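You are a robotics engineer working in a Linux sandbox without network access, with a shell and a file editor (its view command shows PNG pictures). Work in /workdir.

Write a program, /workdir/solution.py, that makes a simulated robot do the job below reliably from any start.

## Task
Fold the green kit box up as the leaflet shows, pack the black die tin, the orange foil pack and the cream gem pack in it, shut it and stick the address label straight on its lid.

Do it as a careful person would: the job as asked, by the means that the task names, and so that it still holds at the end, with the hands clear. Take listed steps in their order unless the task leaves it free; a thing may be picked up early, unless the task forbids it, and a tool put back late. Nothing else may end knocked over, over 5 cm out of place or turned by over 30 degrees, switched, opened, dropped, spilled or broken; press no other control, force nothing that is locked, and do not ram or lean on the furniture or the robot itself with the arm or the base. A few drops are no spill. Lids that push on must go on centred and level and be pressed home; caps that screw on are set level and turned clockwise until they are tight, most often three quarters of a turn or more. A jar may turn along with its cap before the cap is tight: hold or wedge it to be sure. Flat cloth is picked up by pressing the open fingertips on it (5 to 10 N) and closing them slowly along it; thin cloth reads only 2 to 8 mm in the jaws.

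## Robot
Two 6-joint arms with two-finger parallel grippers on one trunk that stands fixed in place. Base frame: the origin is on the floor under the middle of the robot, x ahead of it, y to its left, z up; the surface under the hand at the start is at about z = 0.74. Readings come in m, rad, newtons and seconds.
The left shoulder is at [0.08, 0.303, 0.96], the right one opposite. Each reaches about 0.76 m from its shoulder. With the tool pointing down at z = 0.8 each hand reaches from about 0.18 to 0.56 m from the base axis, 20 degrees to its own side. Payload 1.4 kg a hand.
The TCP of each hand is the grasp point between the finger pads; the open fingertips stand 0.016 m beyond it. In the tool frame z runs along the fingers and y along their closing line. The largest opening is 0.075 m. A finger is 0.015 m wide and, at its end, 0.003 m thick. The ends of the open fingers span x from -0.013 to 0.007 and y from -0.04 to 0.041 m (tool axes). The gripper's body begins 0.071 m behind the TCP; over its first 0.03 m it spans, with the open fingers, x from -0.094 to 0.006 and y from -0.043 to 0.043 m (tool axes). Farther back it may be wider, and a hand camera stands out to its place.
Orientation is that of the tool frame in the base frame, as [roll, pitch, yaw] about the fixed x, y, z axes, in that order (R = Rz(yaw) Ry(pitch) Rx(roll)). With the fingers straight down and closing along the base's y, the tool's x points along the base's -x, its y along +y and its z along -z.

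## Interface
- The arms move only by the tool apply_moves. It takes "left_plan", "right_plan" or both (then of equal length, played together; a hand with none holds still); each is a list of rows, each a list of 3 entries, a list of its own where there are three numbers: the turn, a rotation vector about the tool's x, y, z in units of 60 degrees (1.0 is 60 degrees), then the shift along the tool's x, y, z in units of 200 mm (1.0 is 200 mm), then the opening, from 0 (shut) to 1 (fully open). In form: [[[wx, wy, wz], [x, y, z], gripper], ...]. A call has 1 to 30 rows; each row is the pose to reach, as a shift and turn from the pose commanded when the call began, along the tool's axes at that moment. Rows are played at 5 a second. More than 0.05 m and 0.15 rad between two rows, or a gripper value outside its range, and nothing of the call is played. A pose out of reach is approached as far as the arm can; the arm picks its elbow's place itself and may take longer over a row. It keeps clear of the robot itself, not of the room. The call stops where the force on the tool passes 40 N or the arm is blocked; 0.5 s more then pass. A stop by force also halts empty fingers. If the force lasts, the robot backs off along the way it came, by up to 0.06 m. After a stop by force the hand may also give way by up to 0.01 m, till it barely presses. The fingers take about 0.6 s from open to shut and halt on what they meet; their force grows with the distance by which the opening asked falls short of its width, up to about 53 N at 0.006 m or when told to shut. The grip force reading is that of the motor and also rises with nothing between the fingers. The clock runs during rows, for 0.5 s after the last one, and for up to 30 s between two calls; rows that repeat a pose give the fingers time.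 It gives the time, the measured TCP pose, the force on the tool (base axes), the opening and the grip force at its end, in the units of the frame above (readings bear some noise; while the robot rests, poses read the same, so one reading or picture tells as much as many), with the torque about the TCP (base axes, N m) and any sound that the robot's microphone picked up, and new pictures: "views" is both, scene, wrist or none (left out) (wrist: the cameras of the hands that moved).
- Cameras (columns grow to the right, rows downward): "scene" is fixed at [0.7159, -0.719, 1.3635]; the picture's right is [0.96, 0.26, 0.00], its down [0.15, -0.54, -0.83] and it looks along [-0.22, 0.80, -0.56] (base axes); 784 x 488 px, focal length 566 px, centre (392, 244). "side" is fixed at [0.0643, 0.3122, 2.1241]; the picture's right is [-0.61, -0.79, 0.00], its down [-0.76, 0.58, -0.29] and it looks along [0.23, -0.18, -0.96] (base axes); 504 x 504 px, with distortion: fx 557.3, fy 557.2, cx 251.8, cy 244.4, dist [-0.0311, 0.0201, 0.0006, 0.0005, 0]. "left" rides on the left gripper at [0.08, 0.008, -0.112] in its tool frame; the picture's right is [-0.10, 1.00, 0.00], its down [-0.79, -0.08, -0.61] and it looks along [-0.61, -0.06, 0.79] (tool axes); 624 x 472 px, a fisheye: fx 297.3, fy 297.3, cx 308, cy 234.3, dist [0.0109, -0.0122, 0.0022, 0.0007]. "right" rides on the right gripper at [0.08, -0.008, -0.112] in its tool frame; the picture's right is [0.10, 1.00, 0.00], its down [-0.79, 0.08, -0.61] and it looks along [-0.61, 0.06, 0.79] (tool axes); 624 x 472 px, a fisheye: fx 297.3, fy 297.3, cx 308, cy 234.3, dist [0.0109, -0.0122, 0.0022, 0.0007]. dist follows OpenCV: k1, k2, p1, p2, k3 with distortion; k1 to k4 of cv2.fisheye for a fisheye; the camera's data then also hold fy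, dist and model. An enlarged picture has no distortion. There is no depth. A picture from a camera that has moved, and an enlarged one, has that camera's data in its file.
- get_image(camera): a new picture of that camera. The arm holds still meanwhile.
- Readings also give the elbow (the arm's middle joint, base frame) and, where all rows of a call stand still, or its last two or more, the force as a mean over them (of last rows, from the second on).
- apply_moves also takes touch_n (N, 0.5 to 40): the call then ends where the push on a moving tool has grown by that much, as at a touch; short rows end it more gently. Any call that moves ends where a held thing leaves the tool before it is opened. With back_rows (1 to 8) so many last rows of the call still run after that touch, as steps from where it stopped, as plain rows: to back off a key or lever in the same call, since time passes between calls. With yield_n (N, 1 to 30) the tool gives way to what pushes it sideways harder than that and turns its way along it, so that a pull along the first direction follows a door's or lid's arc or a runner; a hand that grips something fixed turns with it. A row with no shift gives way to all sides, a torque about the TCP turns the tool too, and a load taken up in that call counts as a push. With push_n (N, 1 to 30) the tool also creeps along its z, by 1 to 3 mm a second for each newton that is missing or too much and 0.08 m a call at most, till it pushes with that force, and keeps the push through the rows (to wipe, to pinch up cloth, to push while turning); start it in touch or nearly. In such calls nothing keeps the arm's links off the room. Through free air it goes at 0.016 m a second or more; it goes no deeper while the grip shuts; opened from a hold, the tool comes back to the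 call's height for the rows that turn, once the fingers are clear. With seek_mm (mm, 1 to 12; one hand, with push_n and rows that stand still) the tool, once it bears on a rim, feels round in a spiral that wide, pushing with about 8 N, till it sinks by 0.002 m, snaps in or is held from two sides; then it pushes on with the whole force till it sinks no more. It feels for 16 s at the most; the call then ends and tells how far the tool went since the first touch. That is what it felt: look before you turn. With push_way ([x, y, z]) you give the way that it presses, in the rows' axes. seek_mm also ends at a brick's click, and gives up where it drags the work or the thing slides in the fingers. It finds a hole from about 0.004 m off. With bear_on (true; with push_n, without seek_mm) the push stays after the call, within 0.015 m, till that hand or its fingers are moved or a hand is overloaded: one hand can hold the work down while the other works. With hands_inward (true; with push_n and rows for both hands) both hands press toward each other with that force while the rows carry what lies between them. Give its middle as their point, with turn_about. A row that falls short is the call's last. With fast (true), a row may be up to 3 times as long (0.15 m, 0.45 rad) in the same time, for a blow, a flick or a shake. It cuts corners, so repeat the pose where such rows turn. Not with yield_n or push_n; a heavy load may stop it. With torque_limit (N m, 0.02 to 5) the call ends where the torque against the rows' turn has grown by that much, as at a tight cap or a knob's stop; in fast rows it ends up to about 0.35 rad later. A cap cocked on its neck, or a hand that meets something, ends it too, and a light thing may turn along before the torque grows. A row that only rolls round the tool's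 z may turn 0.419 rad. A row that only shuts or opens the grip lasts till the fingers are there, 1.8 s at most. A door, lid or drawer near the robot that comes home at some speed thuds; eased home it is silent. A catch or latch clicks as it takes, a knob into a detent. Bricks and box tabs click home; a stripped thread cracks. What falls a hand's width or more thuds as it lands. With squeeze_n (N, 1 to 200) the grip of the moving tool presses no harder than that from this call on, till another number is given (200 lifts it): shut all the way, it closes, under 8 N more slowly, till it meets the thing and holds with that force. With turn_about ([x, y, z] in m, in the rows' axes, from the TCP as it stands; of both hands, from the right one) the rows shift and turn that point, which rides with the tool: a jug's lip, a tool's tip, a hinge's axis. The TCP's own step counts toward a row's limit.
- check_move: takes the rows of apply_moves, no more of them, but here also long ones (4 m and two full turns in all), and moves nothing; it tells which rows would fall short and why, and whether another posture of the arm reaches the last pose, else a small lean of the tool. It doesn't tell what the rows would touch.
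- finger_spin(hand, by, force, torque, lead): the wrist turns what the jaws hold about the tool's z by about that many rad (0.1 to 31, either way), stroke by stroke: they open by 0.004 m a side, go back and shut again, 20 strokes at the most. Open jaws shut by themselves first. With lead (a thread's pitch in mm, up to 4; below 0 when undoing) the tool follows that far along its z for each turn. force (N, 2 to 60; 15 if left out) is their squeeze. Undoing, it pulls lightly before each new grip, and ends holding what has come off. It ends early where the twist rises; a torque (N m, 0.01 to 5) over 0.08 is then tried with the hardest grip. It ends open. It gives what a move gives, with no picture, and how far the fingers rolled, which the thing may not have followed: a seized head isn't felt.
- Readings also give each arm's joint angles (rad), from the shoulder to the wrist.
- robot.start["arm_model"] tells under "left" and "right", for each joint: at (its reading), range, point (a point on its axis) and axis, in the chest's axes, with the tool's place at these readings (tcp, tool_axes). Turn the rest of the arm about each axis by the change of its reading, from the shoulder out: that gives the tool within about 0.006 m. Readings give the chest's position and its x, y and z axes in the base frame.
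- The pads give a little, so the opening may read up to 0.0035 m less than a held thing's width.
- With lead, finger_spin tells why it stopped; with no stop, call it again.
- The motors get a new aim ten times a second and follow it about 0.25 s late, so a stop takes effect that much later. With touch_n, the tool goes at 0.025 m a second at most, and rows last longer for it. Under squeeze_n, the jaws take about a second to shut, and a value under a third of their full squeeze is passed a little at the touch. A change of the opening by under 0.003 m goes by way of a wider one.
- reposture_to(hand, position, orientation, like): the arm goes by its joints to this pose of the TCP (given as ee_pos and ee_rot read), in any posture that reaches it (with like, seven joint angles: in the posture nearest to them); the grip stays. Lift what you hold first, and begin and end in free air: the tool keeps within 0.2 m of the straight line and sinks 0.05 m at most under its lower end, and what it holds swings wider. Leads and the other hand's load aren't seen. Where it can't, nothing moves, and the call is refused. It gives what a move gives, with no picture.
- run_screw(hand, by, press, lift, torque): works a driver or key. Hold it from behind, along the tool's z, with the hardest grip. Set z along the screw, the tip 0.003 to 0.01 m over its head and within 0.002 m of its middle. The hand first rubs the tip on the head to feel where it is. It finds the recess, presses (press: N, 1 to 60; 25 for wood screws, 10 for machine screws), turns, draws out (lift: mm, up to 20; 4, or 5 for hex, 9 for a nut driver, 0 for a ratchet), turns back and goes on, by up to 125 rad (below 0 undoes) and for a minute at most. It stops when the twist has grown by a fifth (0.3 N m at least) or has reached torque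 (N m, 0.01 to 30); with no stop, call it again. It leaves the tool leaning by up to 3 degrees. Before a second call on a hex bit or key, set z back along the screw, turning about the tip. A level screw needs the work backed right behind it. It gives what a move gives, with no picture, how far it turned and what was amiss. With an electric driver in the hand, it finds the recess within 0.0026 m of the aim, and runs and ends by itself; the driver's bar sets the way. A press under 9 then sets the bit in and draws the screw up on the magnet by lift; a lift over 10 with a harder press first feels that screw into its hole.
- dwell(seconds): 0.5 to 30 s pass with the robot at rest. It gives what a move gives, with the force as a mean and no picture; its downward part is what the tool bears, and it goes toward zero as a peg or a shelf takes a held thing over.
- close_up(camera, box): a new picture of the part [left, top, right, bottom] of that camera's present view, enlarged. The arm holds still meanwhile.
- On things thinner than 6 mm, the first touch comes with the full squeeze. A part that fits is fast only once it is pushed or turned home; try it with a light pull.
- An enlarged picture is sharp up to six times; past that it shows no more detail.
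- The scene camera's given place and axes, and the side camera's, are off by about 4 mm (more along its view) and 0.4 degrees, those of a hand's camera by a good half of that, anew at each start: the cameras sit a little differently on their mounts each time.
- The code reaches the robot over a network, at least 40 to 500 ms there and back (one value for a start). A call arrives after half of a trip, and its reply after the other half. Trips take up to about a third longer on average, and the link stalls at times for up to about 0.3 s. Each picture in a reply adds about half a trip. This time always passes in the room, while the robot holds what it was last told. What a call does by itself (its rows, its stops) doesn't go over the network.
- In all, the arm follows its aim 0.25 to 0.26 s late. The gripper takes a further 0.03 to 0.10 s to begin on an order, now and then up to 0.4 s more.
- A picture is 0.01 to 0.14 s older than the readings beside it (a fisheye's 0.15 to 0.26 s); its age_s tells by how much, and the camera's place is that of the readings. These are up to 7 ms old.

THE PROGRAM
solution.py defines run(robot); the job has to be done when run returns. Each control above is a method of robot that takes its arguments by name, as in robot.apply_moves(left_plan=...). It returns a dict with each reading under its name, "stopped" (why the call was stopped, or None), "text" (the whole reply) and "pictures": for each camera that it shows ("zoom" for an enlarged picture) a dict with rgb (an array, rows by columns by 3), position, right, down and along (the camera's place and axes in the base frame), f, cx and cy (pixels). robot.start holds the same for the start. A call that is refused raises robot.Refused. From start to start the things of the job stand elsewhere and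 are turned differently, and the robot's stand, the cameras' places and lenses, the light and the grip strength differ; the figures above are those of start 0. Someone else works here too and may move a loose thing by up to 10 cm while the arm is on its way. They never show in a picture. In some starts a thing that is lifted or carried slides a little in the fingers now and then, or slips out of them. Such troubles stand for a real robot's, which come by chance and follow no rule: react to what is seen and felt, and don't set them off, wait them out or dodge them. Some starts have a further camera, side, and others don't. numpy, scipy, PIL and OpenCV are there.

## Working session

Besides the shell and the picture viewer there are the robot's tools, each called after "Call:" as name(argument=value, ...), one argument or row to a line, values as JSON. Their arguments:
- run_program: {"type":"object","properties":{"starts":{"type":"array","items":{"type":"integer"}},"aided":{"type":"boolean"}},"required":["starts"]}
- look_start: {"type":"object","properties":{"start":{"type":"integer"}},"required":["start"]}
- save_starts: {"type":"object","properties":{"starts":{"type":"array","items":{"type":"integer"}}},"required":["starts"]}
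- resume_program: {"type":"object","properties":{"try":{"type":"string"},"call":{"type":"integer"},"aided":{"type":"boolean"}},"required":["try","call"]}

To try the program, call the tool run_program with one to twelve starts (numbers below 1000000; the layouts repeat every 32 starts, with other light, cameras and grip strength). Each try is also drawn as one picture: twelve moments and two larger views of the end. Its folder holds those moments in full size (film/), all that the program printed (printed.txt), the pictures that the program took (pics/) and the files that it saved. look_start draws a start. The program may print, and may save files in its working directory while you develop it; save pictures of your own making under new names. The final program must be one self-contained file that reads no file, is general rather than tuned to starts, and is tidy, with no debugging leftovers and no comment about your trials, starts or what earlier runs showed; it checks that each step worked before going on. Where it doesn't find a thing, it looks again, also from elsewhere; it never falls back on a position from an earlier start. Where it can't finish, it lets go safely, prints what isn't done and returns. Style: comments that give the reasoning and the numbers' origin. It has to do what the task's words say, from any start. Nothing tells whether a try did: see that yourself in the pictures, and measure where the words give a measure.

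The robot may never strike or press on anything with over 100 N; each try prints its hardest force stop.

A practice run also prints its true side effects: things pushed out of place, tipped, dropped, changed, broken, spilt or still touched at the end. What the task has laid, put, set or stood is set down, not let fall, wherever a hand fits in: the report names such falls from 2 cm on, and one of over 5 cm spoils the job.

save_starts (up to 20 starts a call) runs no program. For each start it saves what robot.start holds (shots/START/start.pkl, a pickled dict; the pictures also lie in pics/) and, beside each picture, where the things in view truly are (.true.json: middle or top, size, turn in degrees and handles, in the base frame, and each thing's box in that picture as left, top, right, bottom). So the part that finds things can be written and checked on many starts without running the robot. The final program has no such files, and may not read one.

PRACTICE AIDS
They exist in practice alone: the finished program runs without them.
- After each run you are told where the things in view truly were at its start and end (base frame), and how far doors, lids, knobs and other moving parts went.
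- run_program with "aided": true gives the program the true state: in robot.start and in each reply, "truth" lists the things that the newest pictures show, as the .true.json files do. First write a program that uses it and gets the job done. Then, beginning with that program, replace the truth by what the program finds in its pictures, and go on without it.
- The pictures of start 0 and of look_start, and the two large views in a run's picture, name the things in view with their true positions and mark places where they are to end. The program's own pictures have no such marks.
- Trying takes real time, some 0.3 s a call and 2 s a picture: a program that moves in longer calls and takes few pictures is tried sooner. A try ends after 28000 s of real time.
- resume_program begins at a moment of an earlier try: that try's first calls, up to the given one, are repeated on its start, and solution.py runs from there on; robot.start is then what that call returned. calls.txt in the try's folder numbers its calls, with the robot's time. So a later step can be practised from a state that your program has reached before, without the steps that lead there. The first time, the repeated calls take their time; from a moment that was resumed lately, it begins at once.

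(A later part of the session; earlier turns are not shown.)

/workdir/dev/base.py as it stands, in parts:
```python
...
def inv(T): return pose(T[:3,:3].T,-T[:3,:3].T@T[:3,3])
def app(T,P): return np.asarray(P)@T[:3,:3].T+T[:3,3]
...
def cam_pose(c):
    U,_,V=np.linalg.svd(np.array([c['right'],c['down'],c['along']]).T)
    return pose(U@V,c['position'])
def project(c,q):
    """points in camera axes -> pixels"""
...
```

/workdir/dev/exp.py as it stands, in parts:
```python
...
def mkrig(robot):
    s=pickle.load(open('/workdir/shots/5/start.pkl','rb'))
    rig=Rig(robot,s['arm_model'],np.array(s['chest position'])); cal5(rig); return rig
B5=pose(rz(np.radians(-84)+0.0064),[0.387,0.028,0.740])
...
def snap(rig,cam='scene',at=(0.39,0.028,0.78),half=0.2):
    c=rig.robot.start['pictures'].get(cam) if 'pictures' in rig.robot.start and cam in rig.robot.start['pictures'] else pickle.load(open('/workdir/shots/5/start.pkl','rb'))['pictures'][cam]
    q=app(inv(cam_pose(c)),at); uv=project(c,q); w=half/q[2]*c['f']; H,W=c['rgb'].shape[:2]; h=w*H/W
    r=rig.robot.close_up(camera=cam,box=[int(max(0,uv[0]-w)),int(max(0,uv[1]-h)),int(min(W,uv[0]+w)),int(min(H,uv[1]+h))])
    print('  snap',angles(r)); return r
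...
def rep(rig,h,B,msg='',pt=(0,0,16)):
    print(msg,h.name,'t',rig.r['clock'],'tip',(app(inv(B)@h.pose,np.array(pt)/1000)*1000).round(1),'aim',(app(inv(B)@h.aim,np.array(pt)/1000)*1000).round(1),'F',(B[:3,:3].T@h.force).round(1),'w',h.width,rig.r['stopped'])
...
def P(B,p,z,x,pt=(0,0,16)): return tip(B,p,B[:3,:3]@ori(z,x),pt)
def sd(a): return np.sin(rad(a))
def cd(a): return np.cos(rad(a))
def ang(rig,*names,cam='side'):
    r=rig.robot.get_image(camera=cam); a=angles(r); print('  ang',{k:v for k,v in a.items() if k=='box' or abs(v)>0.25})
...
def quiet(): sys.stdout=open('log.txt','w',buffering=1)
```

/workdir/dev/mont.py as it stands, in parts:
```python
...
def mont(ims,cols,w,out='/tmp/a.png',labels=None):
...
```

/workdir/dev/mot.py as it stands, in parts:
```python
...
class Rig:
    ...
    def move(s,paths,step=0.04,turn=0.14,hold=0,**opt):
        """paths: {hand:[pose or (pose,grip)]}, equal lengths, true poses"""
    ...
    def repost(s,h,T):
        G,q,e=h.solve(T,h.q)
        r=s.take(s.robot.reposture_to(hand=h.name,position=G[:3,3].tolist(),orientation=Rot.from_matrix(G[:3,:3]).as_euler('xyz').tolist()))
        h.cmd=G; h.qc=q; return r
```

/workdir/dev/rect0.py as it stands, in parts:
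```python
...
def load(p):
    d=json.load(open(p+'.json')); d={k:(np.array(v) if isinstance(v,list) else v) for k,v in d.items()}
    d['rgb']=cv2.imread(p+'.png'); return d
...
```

View /workdir/start0/pics/000_scene.png

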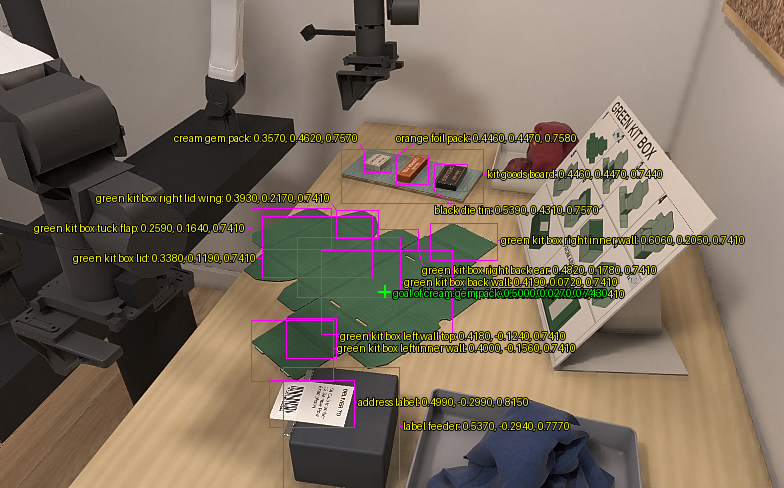

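```bash
cd /workdir; ls pics runs/* | head -100; cat runs/014_start5/log.txt; cat runs/011_start5/calls.txt | head -50
```

```text
pics:

runs/002_start0:
calls.txt
film
film.png
pics
printed.txt
solution.py

runs/003_start5:
calls.txt
film
film.png
pics
printed.txt
solution.py

runs/005_start5:
calls.txt
film
film.png
log.pkl
pics
printed.txt
solution.py

runs/006_start0:
calls.txt
film
film.png
log.pkl
pics
printed.txt
solution.py

runs/007_start5:
calls.txt
film
film.png
pics
printed.txt
solution.py

runs/008_start5:
calls.txt
film
film.png
pics
printed.txt
solution.py

runs/009_start5:
calls.txt
film
film.png
log.txt
pics
printed.txt
solution.py

runs/010_start5:
calls.txt
film
film.png
log.txt
pics
printed.txt
solution.py

runs/011_start5:
calls.txt
film
film.png
log.txt
pics
printed.txt
solution.py

runs/012_start5:
calls.txt
film
film.png
log.txt
pics
printed.txt
solution.py

runs/013_start5:
calls.txt
film
film.png
log.txt
pics
printed.txt
solution.py

runs/014_start5:
calls.txt
film
 right t 5.4 tip [209.7  -0.2   0.6] aim [210.   -0.   -4.3] F [ 0.8 -0.5  5. ] w 0.075 None
 right t 7.6 tip [205.5  -0.5   0.3] aim [204.5  -0.   -4.1] F [ 4.  -2.6  7.6] w 0.0665 None
  ang {'box': ([0.387, 0.028, 0.742], -84.0, 0)}
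 right t 9.8 tip [205.6   0.2   5.9] aim [205.9   0.    1.8] F [ 3.1 -2.8  7.8] w 0.0665 None
  ang {'box': ([0.387, 0.028, 0.741], -84.0, 0), 'right inner wall': 7.6, 'right wall top': 2.1}
 right t 12.5 tip [204.5  -0.3  14.1] aim [203.5   0.   10.4] F [ 2.  -2.4  6.1] w 0.0621 None
  ang {'box': ([0.387, 0.028, 0.742], -84.0, 0), 'right inner wall': 0.6, 'right wall top': -0.6}
 right t 14.9 tip [200.1  -0.3  22.2] aim [199.    0.   18.1] F [ 2.4 -4.3  5.1] w 0.0621 None
  ang {'box': ([0.387, 0.028, 0.742], -84.0, 0), 'right inner wall': 0.6, 'right wall top': -0.6}
1 1.4 s reposture_to
2 3.1 s reposture_to
3 4.8 s apply_moves
4 7.5 s apply_moves
5 10.0 s apply_moves
6 11.3 s apply_moves
7 11.8 s get_image
8 13.2 s apply_moves
9 13.6 s get_image
10 15.0 s apply_moves
11 15.4 s get_image
12 16.8 s apply_moves
13 17.2 s get_image
14 18.8 s apply_moves
15 19.3 s get_image
16 21.1 s apply_moves
17 21.6 s get_image
18 23.1 s apply_moves
19 23.6 s get_image
20 25.8 s apply_moves
21 29.0 s apply_moves
22 30.7 s apply_moves
23 31.2 s get_image
24 33.0 s apply_moves
25 33.4 s get_image
26 35.2 s apply_moves
27 35.7 s get_image
28 37.5 s apply_moves
29 37.9 s get_image
30 39.7 s apply_moves
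31 40.2 s get_image
32 42.0 s apply_moves
33 42.4 s get_image
34 44.8 s apply_moves
35 45.3 s get_image
```

```bash
cd /workdir; ls runs/002_start0/pics runs/003_start5/pics runs/006_start0/pics | head -80; cat dev/mont.py; cat dev/fit0.py; cat dev/fit1.py
```

```text
runs/002_start0/pics:
000_left.json
000_left.png
000_right.json
000_right.png
000_scene.json
000_scene.png
000_side.json
000_side.png
001_zoom.json
001_zoom.png
002_zoom.json
002_zoom.png
003_zoom.json
003_zoom.png
004_zoom.json
004_zoom.png
005_zoom.json
005_zoom.png
006_zoom.json
006_zoom.png

runs/003_start5/pics:
000_left.json
000_left.png
000_right.json
000_right.png
000_scene.json
000_scene.png
000_side.json
000_side.png
001_zoom.json
001_zoom.png
002_zoom.json
002_zoom.png
003_zoom.json
003_zoom.png
004_zoom.json
004_zoom.png
005_zoom.json
005_zoom.png

runs/006_start0/pics:
000_left.json
000_left.png
000_right.json
000_right.png
000_scene.json
000_scene.png
000_side.json
000_side.png
003_zoom.json
003_zoom.png
005_zoom.json
005_zoom.png
008_zoom.json
008_zoom.png
010_zoom.json
010_zoom.png
013_zoom.json
013_zoom.png
016_zoom.json
016_zoom.png
018_zoom.json
018_zoom.png
import sys, cv2, numpy as np
def mont(ims,cols,w,out='/tmp/a.png',labels=None):
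    ims=[cv2.imread(i) if isinstance(i,str) else i for i in ims]
    ims=[cv2.resize(i,(w,int(i.shape[0]*w/i.shape[1])),interpolation=cv2.INTER_AREA if i.shape[1]>w else cv2.INTER_CUBIC) for i in ims]
    if labels:
        for i,l in zip(ims,labels): cv2.putText(i,str(l),(4,16),0,0.55,(0,255,255),2)
    h=max(i.shape[0] for i in ims); rows=(len(ims)+cols-1)//cols
    W=np.zeros((rows*h,cols*w,3),np.uint8)
    for k,i in enumerate(ims): W[k//cols*h:k//cols*h+i.shape[0],k%cols*w:(k%cols+1)*w]=i
    cv2.imwrite(out,W)
if __name__=='__main__':
    fs=sys.argv[3:]
    mont(fs,int(sys.argv[1]),int(sys.argv[2]),labels=[f.split('/')[-1][:-4] for f in fs])
import sys; sys.path.insert(0,'/workdir/dev')
from base import *
from scipy.optimize import least_squares
from scipy.ndimage import map_coordinates
import glob
HALF=np.array([(10.5,-130.7),(95.8,-130.7),(95.8,-128.5),(127.5,-126),(152.5,-111.5),(152.5,-69),(149,-65),(96,-65),
 (98.4,-61.5),(105,-63),(168.3,-63),(168.3,-58.5),(241.7,-55.5),(241.7,-43),(241.7,-21),(241.7,21),(241.7,43),(241.7,55.5),(168.3,58.5),(168.3,63),(152,63),(149,65),(152.5,69),(152.5,111.5),(127.5,126),(95.8,128.5),
 (88,130.5),(100,133),(112,140),(124,150.5),(136,164),(147.5,180),(147.5,220),(88,241),(88,249),(83,249),(83,292),(80,302),(73,309),(63,312),(0,312)],float)
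SEG=[(0,1),(2,3),(3,4),(4,5),(10,11),(11,12),(12,13),(14,15),(16,17),(17,18),(18,19),(19,20),(22,23),(23,24),(27,28),(28,29),(29,30),(30,31),(31,32),(32,33),(35,36),(36,37),(37,38),(38,39),(39,40)]
SEG+=[(9,10)]
def samples(H,step=3.0):
    out=[]
    for a,b in SEG:
        L=np.linalg.norm(HALF[b]-HALF[a]); n=max(1,int(L/step))
        for t in (np.arange(n)+.5)/n:
            if (a,b)==(9,10) and t<0.8: continue
            for sx in (1,-1): out.append((a,b,t,sx))
    return np.array(out)
S=samples(HALF)
def pts(H):
    a=H[S[:,0].astype(int)]; b=H[S[:,1].astype(int)]; t=S[:,2:3]
    p=a+(b-a)*t; d=(b-a)/np.linalg.norm(b-a,axis=1)[:,None]; n=np.c_[d[:,1],-d[:,0]]
    p=p*np.c_[S[:,3],np.ones(len(S))]; n=n*np.c_[S[:,3],np.ones(len(S))]
    return p/1000,n
def model(H,T):  # T camera in box frame (z=0 table)
    p,n=pts(H); face=((T[:2,3]-p)*n).sum(1)>0
    P=np.c_[p,np.where(face,0,0.003)]
    return P,np.c_[n,0*n[:,0]]
def measure(c,T,H,rng):
    P,N=model(H,T); Ti=inv(T); q=app(Ti,P); uv=project(c,q)
    t=project(c,app(Ti,P+0.001*np.c_[-N[:,1],N[:,0],N[:,2]]))-uv; t/=np.linalg.norm(t,axis=1)[:,None]
    n=np.c_[t[:,1],-t[:,0]]; n*=np.sign((n*(project(c,app(Ti,P+0.001*N))-uv)).sum(1))[:,None]
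    s=np.arange(-rng-4,rng+4.01,0.5); xy=uv[:,None]+s[None,:,None]*n[:,None]
    im=c['lin']; h,w=im.shape[:2]
    pr=np.stack([map_coordinates(im[...,k],[xy[...,1],xy[...,0]],order=1,mode='nearest') for k in range(3)],-1)
    g=pr[:,2:,0]-pr[:,:-2,0]; g=g[:,7:-7]; ins=pr[:,:-16]; outs=pr[:,16:]
    ok=(ins[...,1]>1.2*ins[...,0])&(outs[...,0]>outs[...,1]*0.98)&(outs[...,0]>1.8*ins[...,0])
    sc=np.where(ok,g,0); k=sc.argmax(1); i=np.arange(len(k)); good=(sc[i,k]>3)&(k>0)&(k<g.shape[1]-1)&(q[:,2]>0)&(uv[:,0]>5)&(uv[:,0]<w-5)&(uv[:,1]>5)&(uv[:,1]<h-5)
    k=np.clip(k,1,g.shape[1]-2); a,b,d=g[i,k-1],g[i,k],g[i,k+1]; off=np.clip(0.5*(a-d)/np.minimum(a-2*b+d,-1e-6),-1,1)
    m=uv+n*(s[8:-8][k]+0.5*off)[:,None]
    return good,m,n
def dT(x): return pose(rv(x[:3]),x[3:6])
def fit(c,T,H,rngs=(25,15,8,4,2)):
    for rng in rngs:
        good,m,n=measure(c,T,H,rng); P,N=model(H,T); P=P[good]; m=m[good]; n=n[good]
        f=lambda x: np.r_[((project(c,app(inv(T@dT(x)),P))-m)*n).sum(1),x[:3]*10,x[3:]*30]
        r=least_squares(f,np.zeros(6),loss='soft_l1' if rng>8 else 'cauchy',f_scale=max(0.4,rng/10)); T=T@dT(r.x)
    return T,good.sum(),np.median(np.abs(r.fun))
if __name__=='__main__':
    s,log=pickle.load(open('runs/005_start5/log.pkl','rb'))
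    B=pose(rz(np.radians(-84)),[0.387,0.028,0.740])
    H=HALF.copy(); V=[]
    for h,Tc,r,p in log:
        c=p['pictures'][h]; c['lin']=c['rgb'].astype(np.float32)
        T0=inv(B)@cam_pose(c); T,n,e=fit(c,T0,H)
        V.append([h,r,c,T0,T,n,e])
    for it in range(3):
        U=[v for v in V if v[5]>120 and v[6]<0.6]
        M=[measure(v[2],v[4],H,2) for v in U]
        def f(x):
            Hh=H+x[:H.size].reshape(-1,2); out=[(Hh-HALF).ravel()*0.3,[(Hh[10,0]+Hh[11,0]+Hh[18,0]+Hh[19,0]-4*167.4)*20]]
            for j,(v,(g,m,n)) in enumerate(zip(U,M)):
                T=v[4]@dT(x[H.size+6*j:H.size+6*j+6]*0.001); P,N=model(Hh,v[4])
                out.append(((project(v[2],app(inv(T),P[g]))-m[g])*n[g]).sum(1))
            return np.concatenate(out)
        r=least_squares(f,np.zeros(H.size+6*len(U)),loss='cauchy',f_scale=0.4,max_nfev=8)
        H=H+r.x[:H.size].reshape(-1,2); print('med',np.median(np.abs(r.fun)),len(U))
        for v in V: v[4],v[5],v[6]=fit(v[2],v[4],H,(4,2))
    print(H.round(1).tolist())
    for h,r,c,T0,T,n,e in V:
        Tt=read_pose(r,h); X=inv(Tt)@cam_pose(c); tr=B@T@inv(X); D=inv(Tt)@tr
        print(h,n,round(e,2),'tcp err world mm',((tr-Tt)[:3,3]*1000).round(1),'tool rot deg',np.degrees(logr(D[:3,:3])).round(1),'q',joints(r,h).round(2))
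    pickle.dump((B,H,V),open('/tmp/fit0.pkl','wb'))
import sys; sys.path.insert(0,'/workdir/dev')
from base import *
from scipy.optimize import least_squares
def dT(x): return pose(rv(x[:3]),x[3:6])
B,H,V=pickle.load(open('/tmp/fit0.pkl','rb'))
s,log=pickle.load(open('runs/005_start5/log.pkl','rb'))
K={h:Kin(s['arm_model'][h],np.array(s['chest position'])) for h in ('left','right')}
def grav(k,q):
    T,J,P=k.fk(q,True); A=J[3:].T
    pts=[(P[1]+P[2])/2,P[2],(P[2]+P[3])/2,P[3],P[4],P[5],app(T,[-0.03,0,-0.09])]; m=[0.6,0.6,0.5,0.45,0.4,0.4,0.6]; first=[1,1,2,2,3,4,5]
    tau=np.zeros(6)
    for p,mm,f in zip(pts,m,first):
        for j in range(f+1): tau[j]+=A[j]@np.cross(p-P[j],[0,0,-9.81*mm])
    return tau
for mode in ('off','off+g','off+g+sign','off+base','all'):
    def f(x,show=False):
        out=[]; Bb=B@pose(rz(x[0]),[x[1],x[2],0])
        for h,r,c,T0,T,n,e in V:
            y=x[3:].reshape(2,-1)[0 if h=='left' else 1]; q=joints(r,h); Tt=read_pose(r,h); X=inv(Tt)@cam_pose(c)
            tau=grav(K[h],q); dq=y[:6]+(y[12:18]*tau if 'g' in mode or mode=='all' else 0)+(y[18:24]*np.tanh(tau/0.1) if 'sign' in mode or mode=='all' else 0)
            P=K[h].fk(q+dq)@inv(K[h].fk(q))@Tt
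            if 'base' in mode or mode=='all': P=pose(None,K[h].pt[0])@dT(y[24:30])@pose(None,-K[h].pt[0])@P
            D=inv(P)@Bb@T@inv(dT(y[6:12]))@inv(X)
            out.append(np.r_[P[:3,:3]@D[:3,3]*1000,np.degrees(logr(D[:3,:3]))*5])
        if show: return np.array(out)
        pr=np.tile(np.r_[[0.03]*6,[0.003]*3,[0.002]*3,[0.005]*6,[0.005]*6,[0.005]*3,[0.003]*3],2)
        return np.r_[np.ravel(out),x[3:]/pr*0.5,x[0]/0.005*0.5,x[1:3]/0.0004*0.5]
    r=least_squares(f,np.zeros(63)); o=f(r.x,True)
    print(mode,'rms mm',o[:,:3].std(0),'deg',o[:,3:].std(0)/5,r.x[:3])
    for y in r.x[3:].reshape(2,-1): print('  off',np.degrees(y[:6]).round(2),'cam',np.degrees(y[6:9]).round(2),(y[9:12]*1000).round(1),'g',np.degrees(y[12:18]).round(2),'s',np.degrees(y[18:24]).round(2),'base',np.degrees(y[24:27]).round(2),(y[27:]*1000).round(1))
    if mode=='off+g+sign': print(o.round(1))
print([grav(K[v[0]],joints(v[1],v[0])).round(1) for v in V[:13]])
```

```bash
cd /workdir; python dev/mont.py 3 600 runs/002_start0/pics/00[1-6]_zoom.png
```

```text
(no output)
```

View /tmp/a.png

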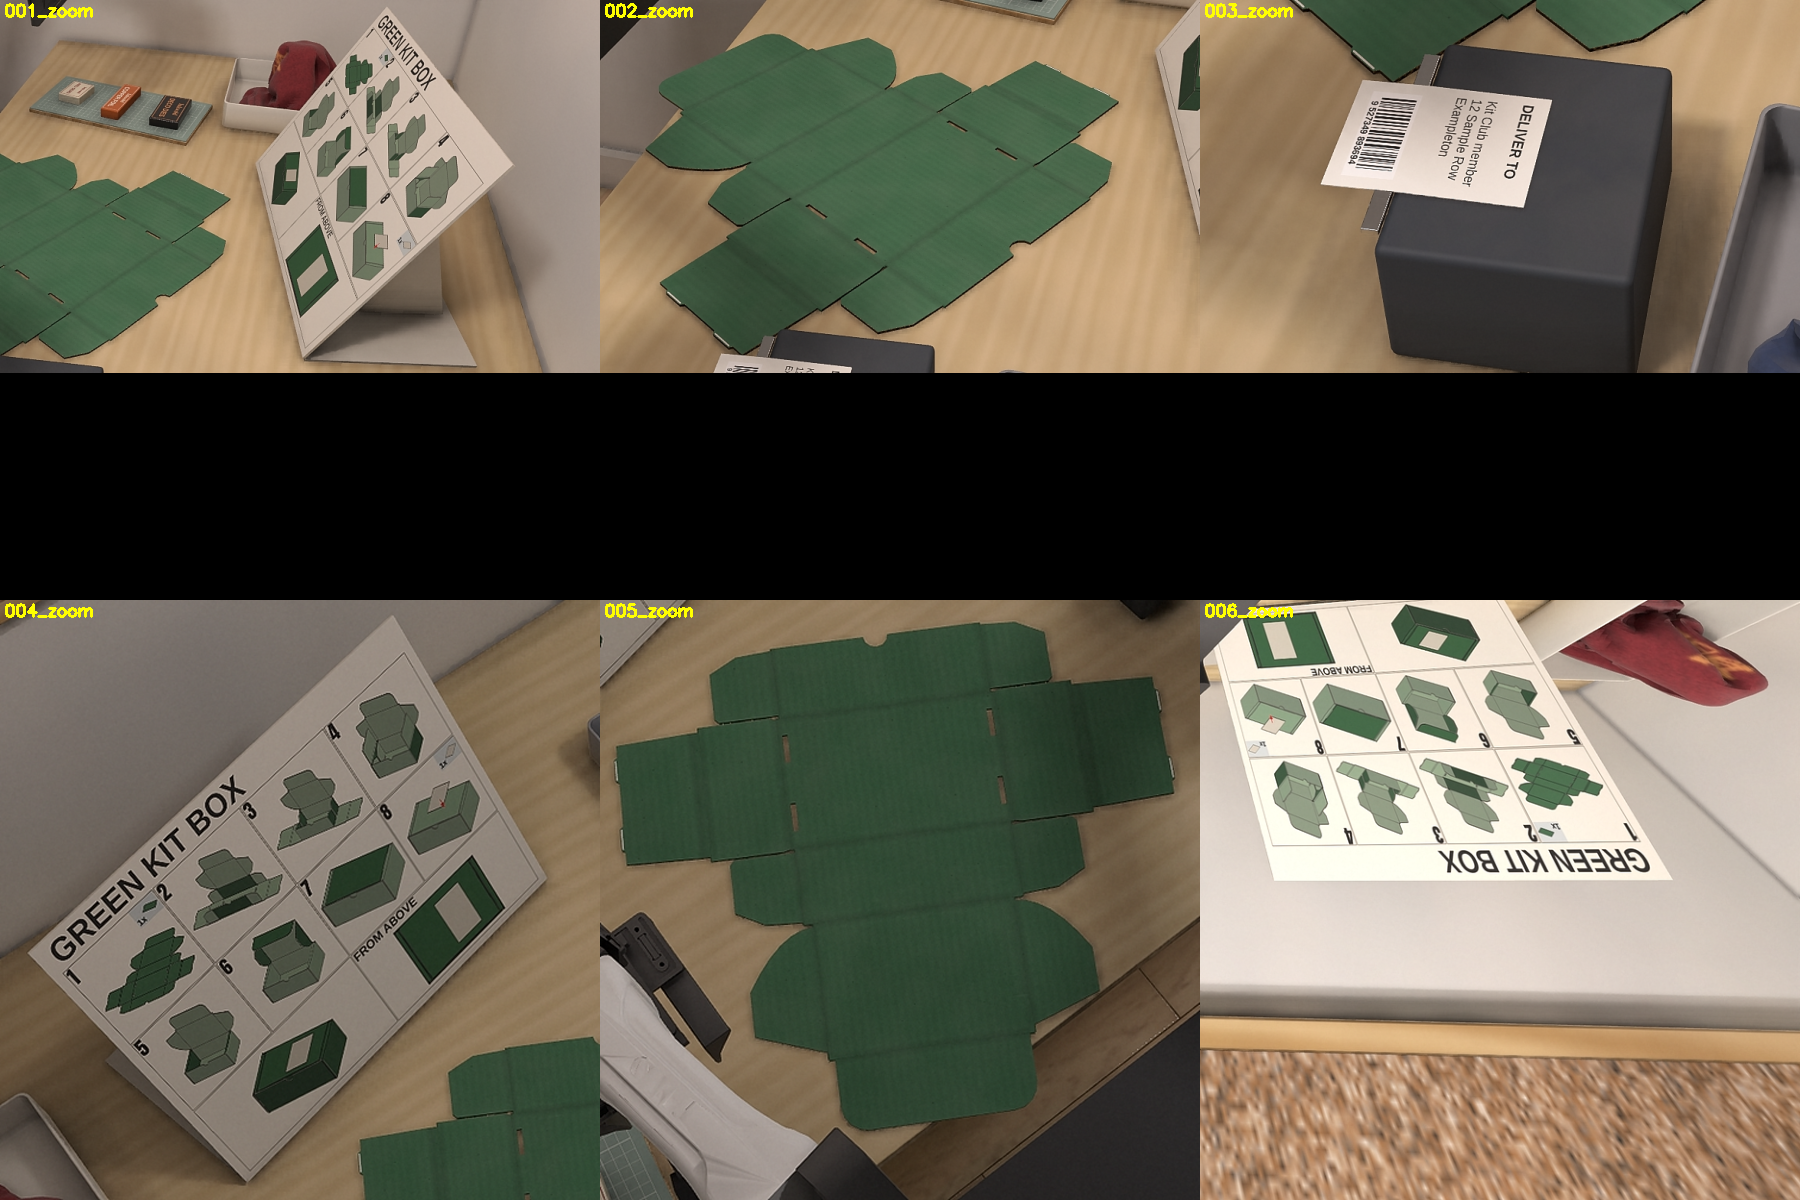

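```bash
cd /workdir; cat dev/rect0.py; python - <<'E'
import json,glob
names=set()
for s in range(20):
    T={}
    for f in glob.glob(f'shots/{s}/pics/*.true.json'):
        d=json.load(open(f))
        for t in (d if isinstance(d,list) else d.get('things',d)):
            T[t['name']]=t
    names|=set(T)
    if s==0: 
        for k,v in T.items():
            if 'kit box ' not in k: print(v)
print(names)
E
```

```text
import json, numpy as np, cv2
def load(p):
    d=json.load(open(p+'.json')); d={k:(np.array(v) if isinstance(v,list) else v) for k,v in d.items()}
    d['rgb']=cv2.imread(p+'.png'); return d
def proj(c,P):
    q=(P-c['position'])@np.array([c['right'],c['down'],c['along']]).T
    return q[...,:2]/q[...,2:]*c['f']+[c['cx'],c['cy']]
a=np.radians(60); R=np.array([[np.cos(a),-np.sin(a),0],[np.sin(a),np.cos(a),0],[0,0,1]])
xs=np.arange(-270,270,1/3); ys=np.arange(335,-150,-1/3)
X,Y=np.meshgrid(xs,ys); P=np.stack([X/1000,Y/1000,0*X],-1)@R.T+[0.503,0.025,0.743]
for n in ['002','005']:
    c=load(f'runs/002_start0/pics/{n}_zoom'); uv=proj(c,P).astype(np.float32)
    im=cv2.remap(c['rgb'],uv[...,0],uv[...,1],cv2.INTER_CUBIC)
    im=np.clip(im*1.5,0,255).astype(np.uint8)
    cv2.imwrite(f'/tmp/rect{n}.png',im)
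{'name': 'green kit box', 'centre': [0.503, 0.025, 0.741], 'size': [0.196, 0.123, 0.003], 'yaw': 60.0, 'tilt': 0, 'foot_top_z': [0.74, 0.743], 'box': [93, 170, 202, 266]}
{'name': 'black die tin', 'centre': [0.539, 0.431, 0.757], 'size': [0.095, 0.052, 0.016], 'yaw': -96.0, 'tilt': 0, 'foot_top_z': [0.749, 0.765], 'box': [364, 224, 436, 259]}
{'name': 'orange foil pack', 'centre': [0.446, 0.447, 0.758], 'size': [0.11, 0.034, 0.018], 'yaw': -100.0, 'tilt': 0, 'foot_top_z': [0.749, 0.767], 'box': [371, 165, 464, 207]}
{'name': 'cream gem pack', 'centre': [0.357, 0.462, 0.757], 'size': [0.06, 0.044, 0.016], 'yaw': -103.0, 'tilt': 0, 'foot_top_z': [0.749, 0.765], 'box': [402, 87, 473, 144]}
{'name': 'address label', 'centre': [0.499, -0.299, 0.815], 'size': [0.06, 0.09, 0.0], 'yaw': -83.0, 'tilt': 0, 'foot_top_z': [0.814, 0.816], 'box': [10, 237, 43, 271]}
{'name': 'kit goods board', 'centre': [0.446, 0.447, 0.744], 'size': [0.15, 0.3, 0.009], 'yaw': -100.0, 'tilt': 0, 'foot_top_z': [0.74, 0.749], 'box': [338, 45, 522, 266]}
{'name': 'label feeder', 'centre': [0.537, -0.294, 0.777], 'size': [0.12, 0.118, 0.075], 'yaw': -83.0, 'tilt': 0, 'foot_top_z': [0.74, 0.815], 'box': [13, 224, 80, 290]}
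{'green kit box front wall', 'green kit box left wall top', 'green kit box tuck flap', 'green kit box right front ear', 'green kit box back wall', 'label feeder', 'green kit box inside', 'green kit box right back ear', 'green kit box left front ear', 'orange foil pack', 'green kit box right lid wing', 'green kit box left inner wall', 'green kit box', 'green kit box left back ear', 'green kit box right outer wall', 'address label', 'green kit box left outer wall', 'kit goods board', 'green kit box right wall top', 'black die tin', 'cream gem pack', 'green kit box lid', 'green kit box right inner wall', 'green kit box left lid wing'}
```

```bash
cd /workdir; cat > dev/maps.py <<'E'
import sys; sys.path.insert(0,'/workdir/dev')
from base import *
from mont import mont
HALF=np.array([(10.5,-130.9),(95.8,-130.8),(127.9,-126.6),(152.6,-112.9),(152.5,-69),(168.4,-63.1),(241.2,-56),(241.2,55.3),(168.3,62.3),(152.4,69),(152.3,112.1),(127.3,125.7),(88,130.5),(123.5,152),(146.8,183.7),(146.8,221.8),(88.2,242.5),(82.2,292.1),(71.4,308.8),(0,312.1)])
O=np.vstack([HALF,HALF[::-1]*[-1,1]])/1000
ims=[]
for s in range(20):
    st=pickle.load(open(f'shots/{s}/start.pkl','rb')); c=st['pictures']['side']
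    xs=np.arange(0.95,0.05,-0.003); ys=np.arange(0.65,-0.65,-0.003); X,Y=np.meshgrid(xs,ys,indexing='ij')
    uv=project(c,app(inv(cam_pose(c)),np.stack([X,Y,0*X+0.74],-1))).astype(np.float32)
    im=cv2.remap(c['rgb'][...,::-1].copy(),uv[...,0],uv[...,1],cv2.INTER_LINEAR)
    im=np.clip(im*(130/np.median(im[im>0])),0,255).astype(np.uint8)
    px=lambda p: np.c_[(0.65-p[:,1])/0.003,(0.95-p[:,0])/0.003].astype(np.int32)
    for x in np.arange(0.2,0.95,0.1): cv2.line(im,(0,int((0.95-x)/0.003)),(12,int((0.95-x)/0.003)),(0,255,255),1)
    cv2.polylines(im,[px(np.c_[0.36+O[:,1],-O[:,0]])],True,(255,0,255),1)
    ims.append(im)
mont(ims,4,434,labels=range(20))
E
python dev/maps.py
```

```text
(no output)
```

View /tmp/a.png

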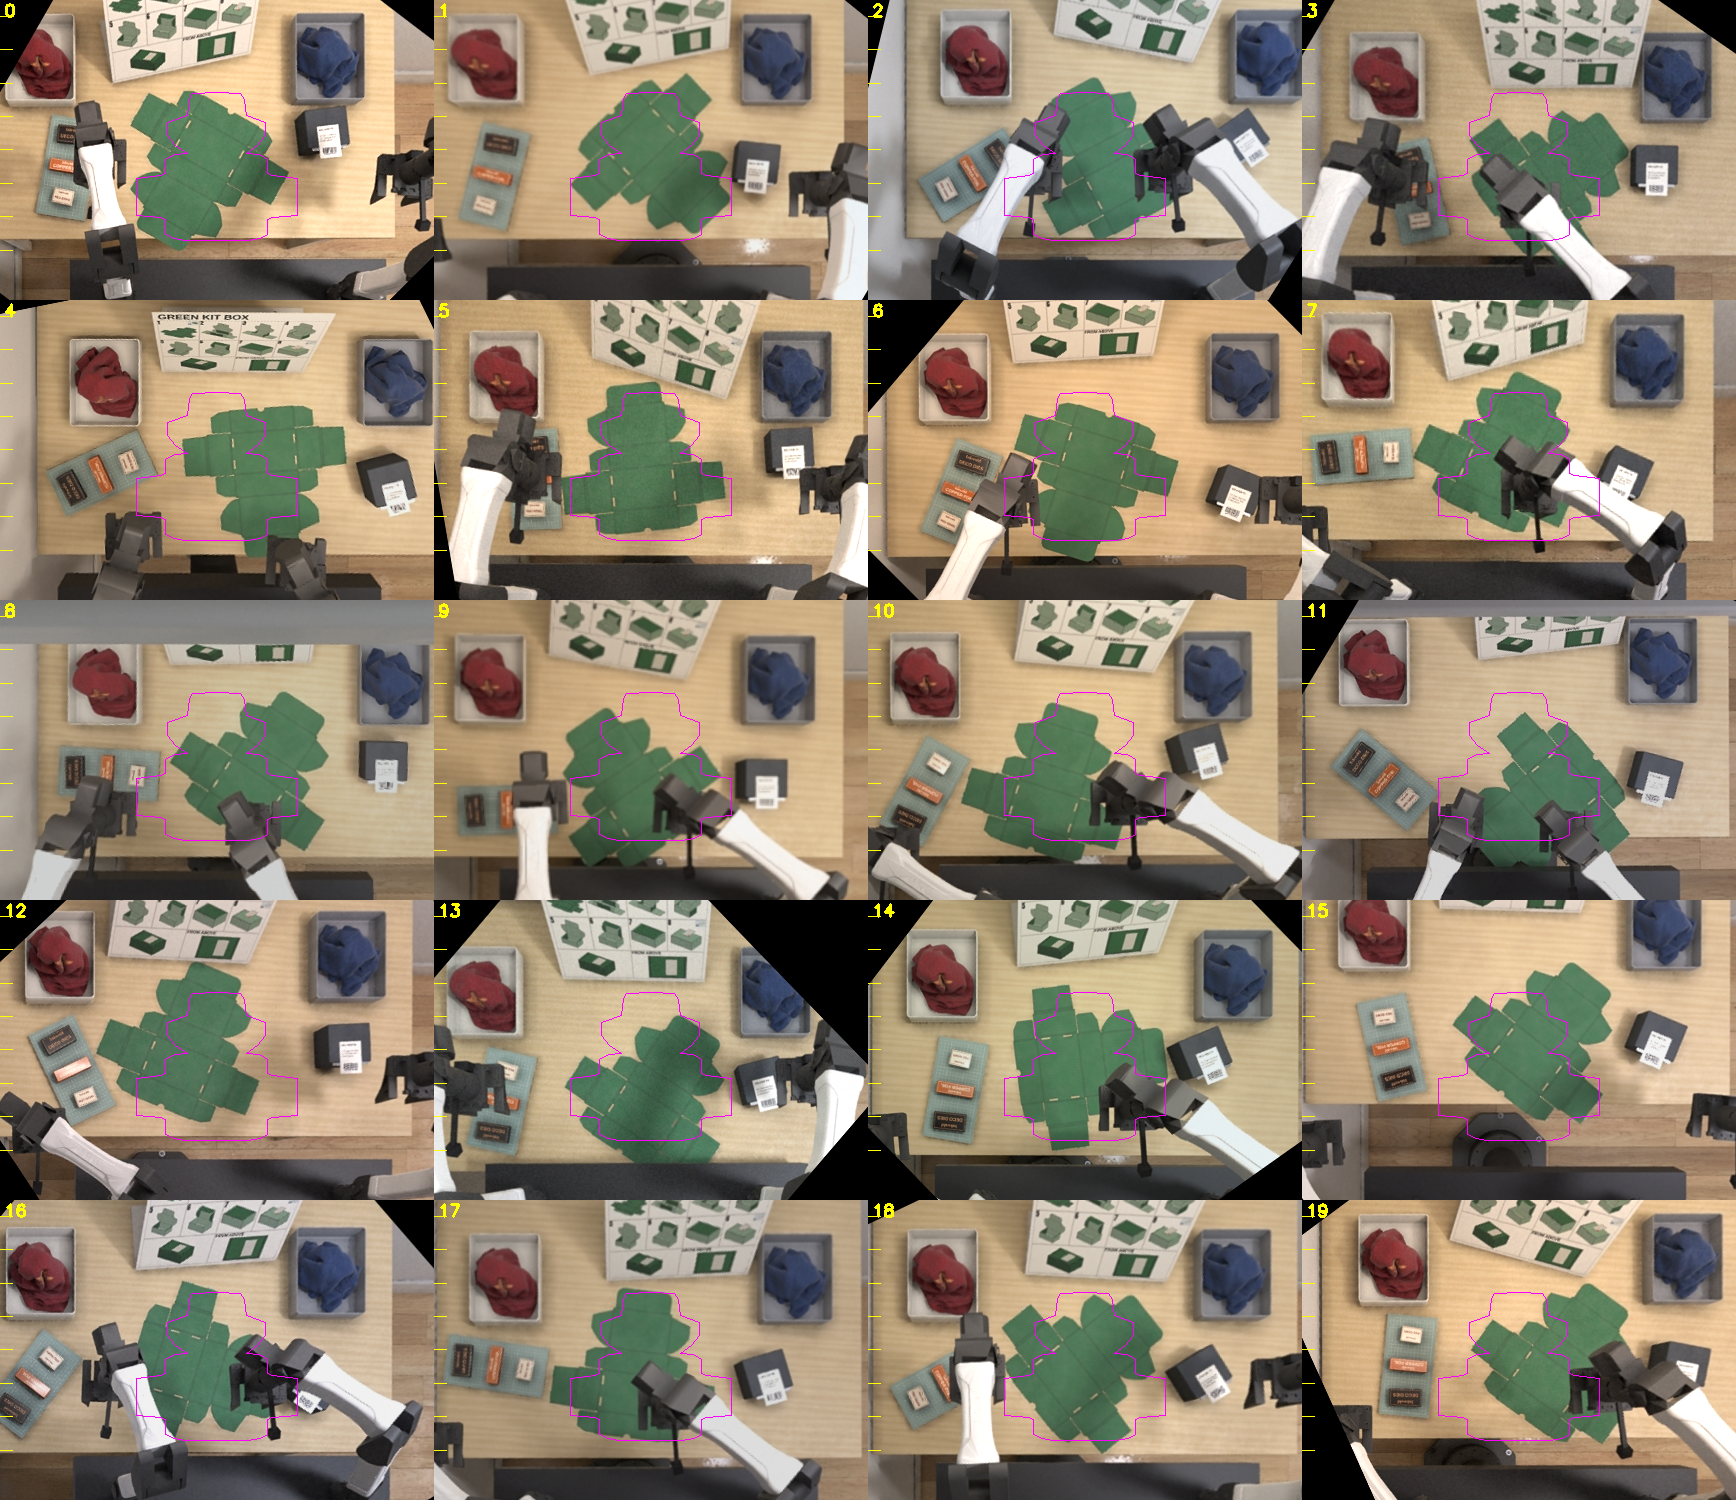

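```bash
cd /workdir
cat >> dev/exp.py <<'E'
def lean(v):
    """tool z for a wrist that leans by |v| degrees toward the horizontal direction v"""
    v=np.array(v,float); a=np.linalg.norm(v); d=v/max(a,1e-9); return np.array([-d[0]*sd(a),-d[1]*sd(a),-cd(a)])
def Q(B,p,v,cam,pt=(0,0,16)): return P(B,p,lean(v),np.array(list(cam)+[0])[:3],pt)
E
python - <<'E'
import sys; sys.path.insert(0,'dev')
from exp import *
s=pickle.load(open('shots/5/start.pkl','rb')); k=Kin(s['arm_model']['left'],np.array(s['chest position']))
print(k.lim, k.q0); print(app(inv(k.T0),k.pt)); print(k.ax@k.T0[:3,:3])
E
cat > solution.py <<'E'
import sys
sys.path.insert(0,'/workdir/dev')
from exp import *
def run(robot):
    quiet()
    rig=mkrig(robot); L,R=rig.L,rig.R; B=B5
    hold=lambda z: Q(B,(10,62,z),(30,0),(1,0),(6.5,0,16))
    rig.repost(R,hold(80))
    def at(th,r,l=12,dz=0):
        return (Q(B,(-35,-61.5-r*cd(th),r*sd(th)+dz),(0,-l),(-1,0)),0)
    rig.repost(L,at(0,85,dz=80)[0])
    rig.move({R:[hold(15)],L:[at(0,85,dz=12)]})
    rig.move({R:[hold(-6)],L:[at(0,80,dz=-0.5)]},step=0.004); rep(rig,R,B,pt=(6.5,0,16)); rep(rig,L,B)
    rig.move({L:[at(0,57,dz=-0.5)]},step=0.005); rep(rig,L,B); ang(rig,cam='left')
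    for a,b in ((5,10),(15,20,25),(30,35,40,45),(50,55,60)):
        rig.move({L:[at(t,57+t/12) for t in a_] for a_ in [(a,b)]}) if 0 else None
    for ts in ((5,10),(15,20,25),(30,35,40,45),(50,55,60)):
        rig.move({L:[at(t,58+t/10) for t in ts]}); rep(rig,L,B); ang(rig,cam='left')
    rig.move({L:[at(70,55),at(80,50),at(90,45)]+[at(t,45) for t in range(100,170,10)]}); rep(rig,L,B); ang(rig,cam='left')
    rig.move({L:[at(170,45,dz=-2)]},step=0.004); rep(rig,L,B); ang(rig,cam='left')
    rig.move({L:[at(t,48) for t in range(160,60,-10)]+[at(60,120)]}); ang(rig,cam='left'); snap(rig)
E
sed -i '/for a,b in ((5,10)/,+1d' solution.py
```

```text
[[-2.5831  3.0194]
 [-1.5359  2.0595]
 [ 0.0349  3.0543]
 [-1.5359  1.5359]
 [ 0.0349  3.1067]
 [-2.0595  2.0595]] [0.189  0.1119 1.5869 1.438  1.5734 0.1843]
[[ 0.2527  0.0547  0.0898]
 [ 0.2329  0.051   0.049 ]
 [ 0.2025  0.0461 -0.2132]
 [-0.0441  0.0002 -0.2403]
 [-0.0828 -0.0072 -0.1663]
 [-0.044   0.     -0.131 ]]
[[ 0.0053 -0.0017  1.    ]
 [-0.1834  0.983   0.0027]
 [-0.1834  0.983   0.0027]
 [-0.1834  0.983   0.0027]
 [-0.983  -0.1834 -0.    ]
 [-0.     -0.     -1.    ]]
```

Call:
run_program(
  starts=[5],
  aided=true,
)

```text
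start 5: the program ran to its end; ended at 28 s after 21 calls; force stops 0; side effects: kit box is still touched; kit box back is still touched; picture: runs/015_start5/film.png
truly, at the start (base frame, m): green kit box middle [0.387, 0.028, 0.741], turned -84.0 degrees; black die tin middle [0.506, 0.355, 0.757], turned -84.0 degrees; green kit box inside top [0.391, 0.028, 0.743], turned -84.0 degrees; orange foil pack middle [0.411, 0.351, 0.758], turned -87.0 degrees; cream gem pack middle [0.321, 0.347, 0.757], turned -91.0 degrees; address label middle [0.447, -0.397, 0.815], turned -86.0 degrees; label feeder middle [0.485, -0.394, 0.777], turned -86.0 degrees; green kit box left inner wall middle [0.365, 0.235, 0.741], turned to 0.0 degrees (shut 90.0, open 0.0); green kit box left wall top middle [0.369, 0.198, 0.741], turned to 0.0 degrees (shut 90.0, open 0.0); green kit box left outer wall middle [0.373, 0.16, 0.741], turned to 0.0 degrees (shut 90.0, open 0.0); green kit box left front ear middle [0.28, 0.14, 0.741], turned to -0.0 degrees (shut 90.0, open 0.0); kit goods board middle [0.411, 0.351, 0.744], turned -87.0 degrees; green kit box left back ear middle [0.469, 0.16, 0.741], turned to 0.0 degrees (shut 90.0, open 0.0); green kit box right inner wall middle [0.409, -0.179, 0.741], turned to 0.0 degrees (shut 90.0, open 0.0); green kit box front wall middle [0.292, 0.018, 0.741], turned to 0.0 degrees (shut 90.0, open 0.0); green kit box right wall top middle [0.405, -0.142, 0.741], turned to 0.0 degrees (shut 90.0, open 0.0)
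truly, at the end (base frame, m): green kit box middle [0.388, 0.029, 0.741], turned -84.0 degrees; black die tin middle [0.506, 0.356, 0.757], turned -84.0 degrees; green kit box inside top [0.392, 0.029, 0.743], turned -84.0 degrees; orange foil pack middle [0.411, 0.351, 0.758], turned -87.0 degrees; cream gem pack middle [0.321, 0.347, 0.757], turned -91.0 degrees; address label middle [0.447, -0.397, 0.815], turned -86.0 degrees; green kit box back wall middle [0.484, 0.039, 0.741], turned to -0.0 degrees (shut 90.0, open 0.0); green kit box front wall middle [0.293, 0.019, 0.742], turned to 1.2 degrees (shut 90.0, open 0.0); green kit box right back ear middle [0.495, -0.083, 0.742], turned to 0.0 degrees (shut 90.0, open 0.0); green kit box left front ear middle [0.282, 0.141, 0.742], turned to -0.0 degrees (shut 90.0, open 0.0); green kit box left outer wall middle [0.375, 0.161, 0.742], turned to 0.0 degrees (shut 90.0, open 0.0); green kit box lid middle [0.578, 0.048, 0.741], turned to 0.0 degrees (shut 90.0, open 0.0); green kit box right outer wall middle [0.402, -0.104, 0.742], turned to 0.0 degrees (shut 90.0, open 0.0); green kit box left back ear middle [0.47, 0.16, 0.742], turned to 0.0 degrees (shut 90.0, open 0.0); green kit box left wall top middle [0.371, 0.199, 0.742], turned to 0.0 degrees (shut 90.0, open 0.0); green kit box right lid wing middle [0.59, -0.064, 0.742], turned to 0.0 degrees (shut 90.0, open 0.0)
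truly, parts that move: green kit box left inner wall turns from 90 (shut) to 0 (open) degrees: 0 at the start, 0 to 0 on the way, 0 at the end; green kit box left wall top turns from 90 (shut) to 0 (open) degrees: 0 at the start, 0 to 0 on the way, 0 at the end; green kit box left outer wall turns from 90 (shut) to 0 (open) degrees: 0 at the start, 0 to 0 on the way, 0 at the end; green kit box left front ear turns from 90 (shut) to 0 (open) degrees: -0 at the start, -0 to -0 on the way, -0 at the end; green kit box left back ear turns from 90 (shut) to 0 (open) degrees: 0 at the start, 0 to 0 on the way, 0 at the end; green kit box right inner wall turns from 90 (shut) to 0 (open) degrees: 0 at the start, 0 to 0 on the way, 0 at the end; green kit box front wall turns from 90 (shut) to 0 (open) degrees: 0 at the start, 0 to 1.2 on the way, 1.2 at the end; green kit box right wall top turns from 90 (shut) to 0 (open) degrees: 0 at the start, 0 to 0 on the way, 0 at the end
```

```bash
cd /workdir; d=$(ls -d runs/*|tail -1); cat $d/log.txt
```

```text
    ["left hand out of reach, approached as far as the arm can: row 1 (row 1: the arm would meet the robot's body; short by 0.021 m and 0.0 rad)"]
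 right t 9.4 tip [ 9.2 61.   0.5] aim [10. 62. -6.] F [ 5.2 -8.5 14.1] w 0.0747 None
 left t 9.4 tip [ -35.7 -138.8    2.1] aim [ -35.  -141.5   -0.5] F [ 0.1 -0.5  2.2] w 0.0 None
 left t 11.4 tip [ -37.3 -130.5    0.9] aim [ -35.  -118.5   -0.5] F [-1.  -7.3  5.8] w 0.0 None
  ang {'box': ([0.388, 0.029, 0.741], -84.0, 0)}
 left t 13.4 tip [ -38.4 -122.6    9.6] aim [ -35.  -119.6   10.2] F [ 0.8  1.1 -2.7] w 0.0 None
  ang {'box': ([0.388, 0.029, 0.741], -84.0, 0), 'front wall': 1.2}
 left t 15.7 tip [ -34.4 -116.    25.2] aim [ -35.  -116.3   25.6] F [ 0.3 -0.5 -2.2] w 0.0 None
  ang {'box': ([0.388, 0.029, 0.741], -84.0, 0), 'front wall': 1.2}
 left t 18.0 tip [ -35.2 -104.3   44.2] aim [ -35.  -105.7   44.2] F [ 0.7  0.2 -1.7] w 0.0 None
  ang {'box': ([0.388, 0.029, 0.741], -84.0, 0), 'front wall': 1.2}
 left t 20.3 tip [-35.4 -91.6  54.5] aim [-35.  -93.5  55.4] F [-0.5  0.3 -1.6] w 0.0 None
  ang {'box': ([0.388, 0.029, 0.741], -84.0, 0), 'front wall': 1.2}
    ['left hand out of reach, approached as far as the arm can: row 6 (row 6: the arm would meet the other arm; short by 0.006 m and 0.0 rad)']
 left t 23.1 tip [-35.8 -42.3  43.9] aim [-35.9 -42.5  44.1] F [-3.6 -2.8  0.5] w 0.0 None
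  ang {'box': ([0.388, 0.029, 0.741], -84.0, 0), 'front wall': 1.2}
    ['left hand out of reach, approached as far as the arm can: row 1 (row 1: the arm would meet the other arm; short by 0.003 m and 0.0 rad)']
 left t 25.0 tip [-35.7 -42.3  43.9] aim [-35.5 -42.3  44.3] F [-2.6 -1.5  0.6] w 0.0 None
  ang {'box': ([0.388, 0.029, 0.741], -84.0, 0), 'front wall': 1.2}
    ['left hand out of reach, approached as far as the arm can: row 1 (row 1: the arm would meet the other arm; short by 0.038 m and 0.0 rad)']
  ang {'box': ([0.388, 0.029, 0.741], -84.0, 0), 'front wall': 1.2}
  snap {'box': ([0.388, 0.029, 0.741], -84.0, 0), 'back wall': -0.0, 'front wall': 1.2, 'right back ear': 0.0, 'left front ear': -0.0, 'left outer wall': 0.0, 'lid': 0.0, 'right outer wall': 0.0, 'left back ear': 0.0, 'left wall top': 0.0, 'right lid wing': 0.0}
```

```bash
cd /workdir; d=$(ls -d runs/*|tail -1); ls $d/pics $d/film; python dev/mont.py 3 620 $d/pics/*_left.png $d/pics/*zoom.png
```

```text
runs/015_start5/film:
00_0s.png
01_0s.png
02_9s.png
03_9s.png
04_16s.png
05_16s.png
06_21s.png
07_21s.png
08_27s.png
09_27s.png
10_28s.png
11_28s.png

runs/015_start5/pics:
000_left.json
000_left.png
000_right.json
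000_right.png
000_scene.json
000_scene.png
000_side.json
000_side.png
007_left.json
007_left.png
009_left.json
009_left.png
012_left.json
012_left.png
014_left.json
014_left.png
016_left.json
016_left.png
019_left.json
019_left.png
021_left.json
021_left.png
024_left.json
024_left.png
025_zoom.json
025_zoom.png
```

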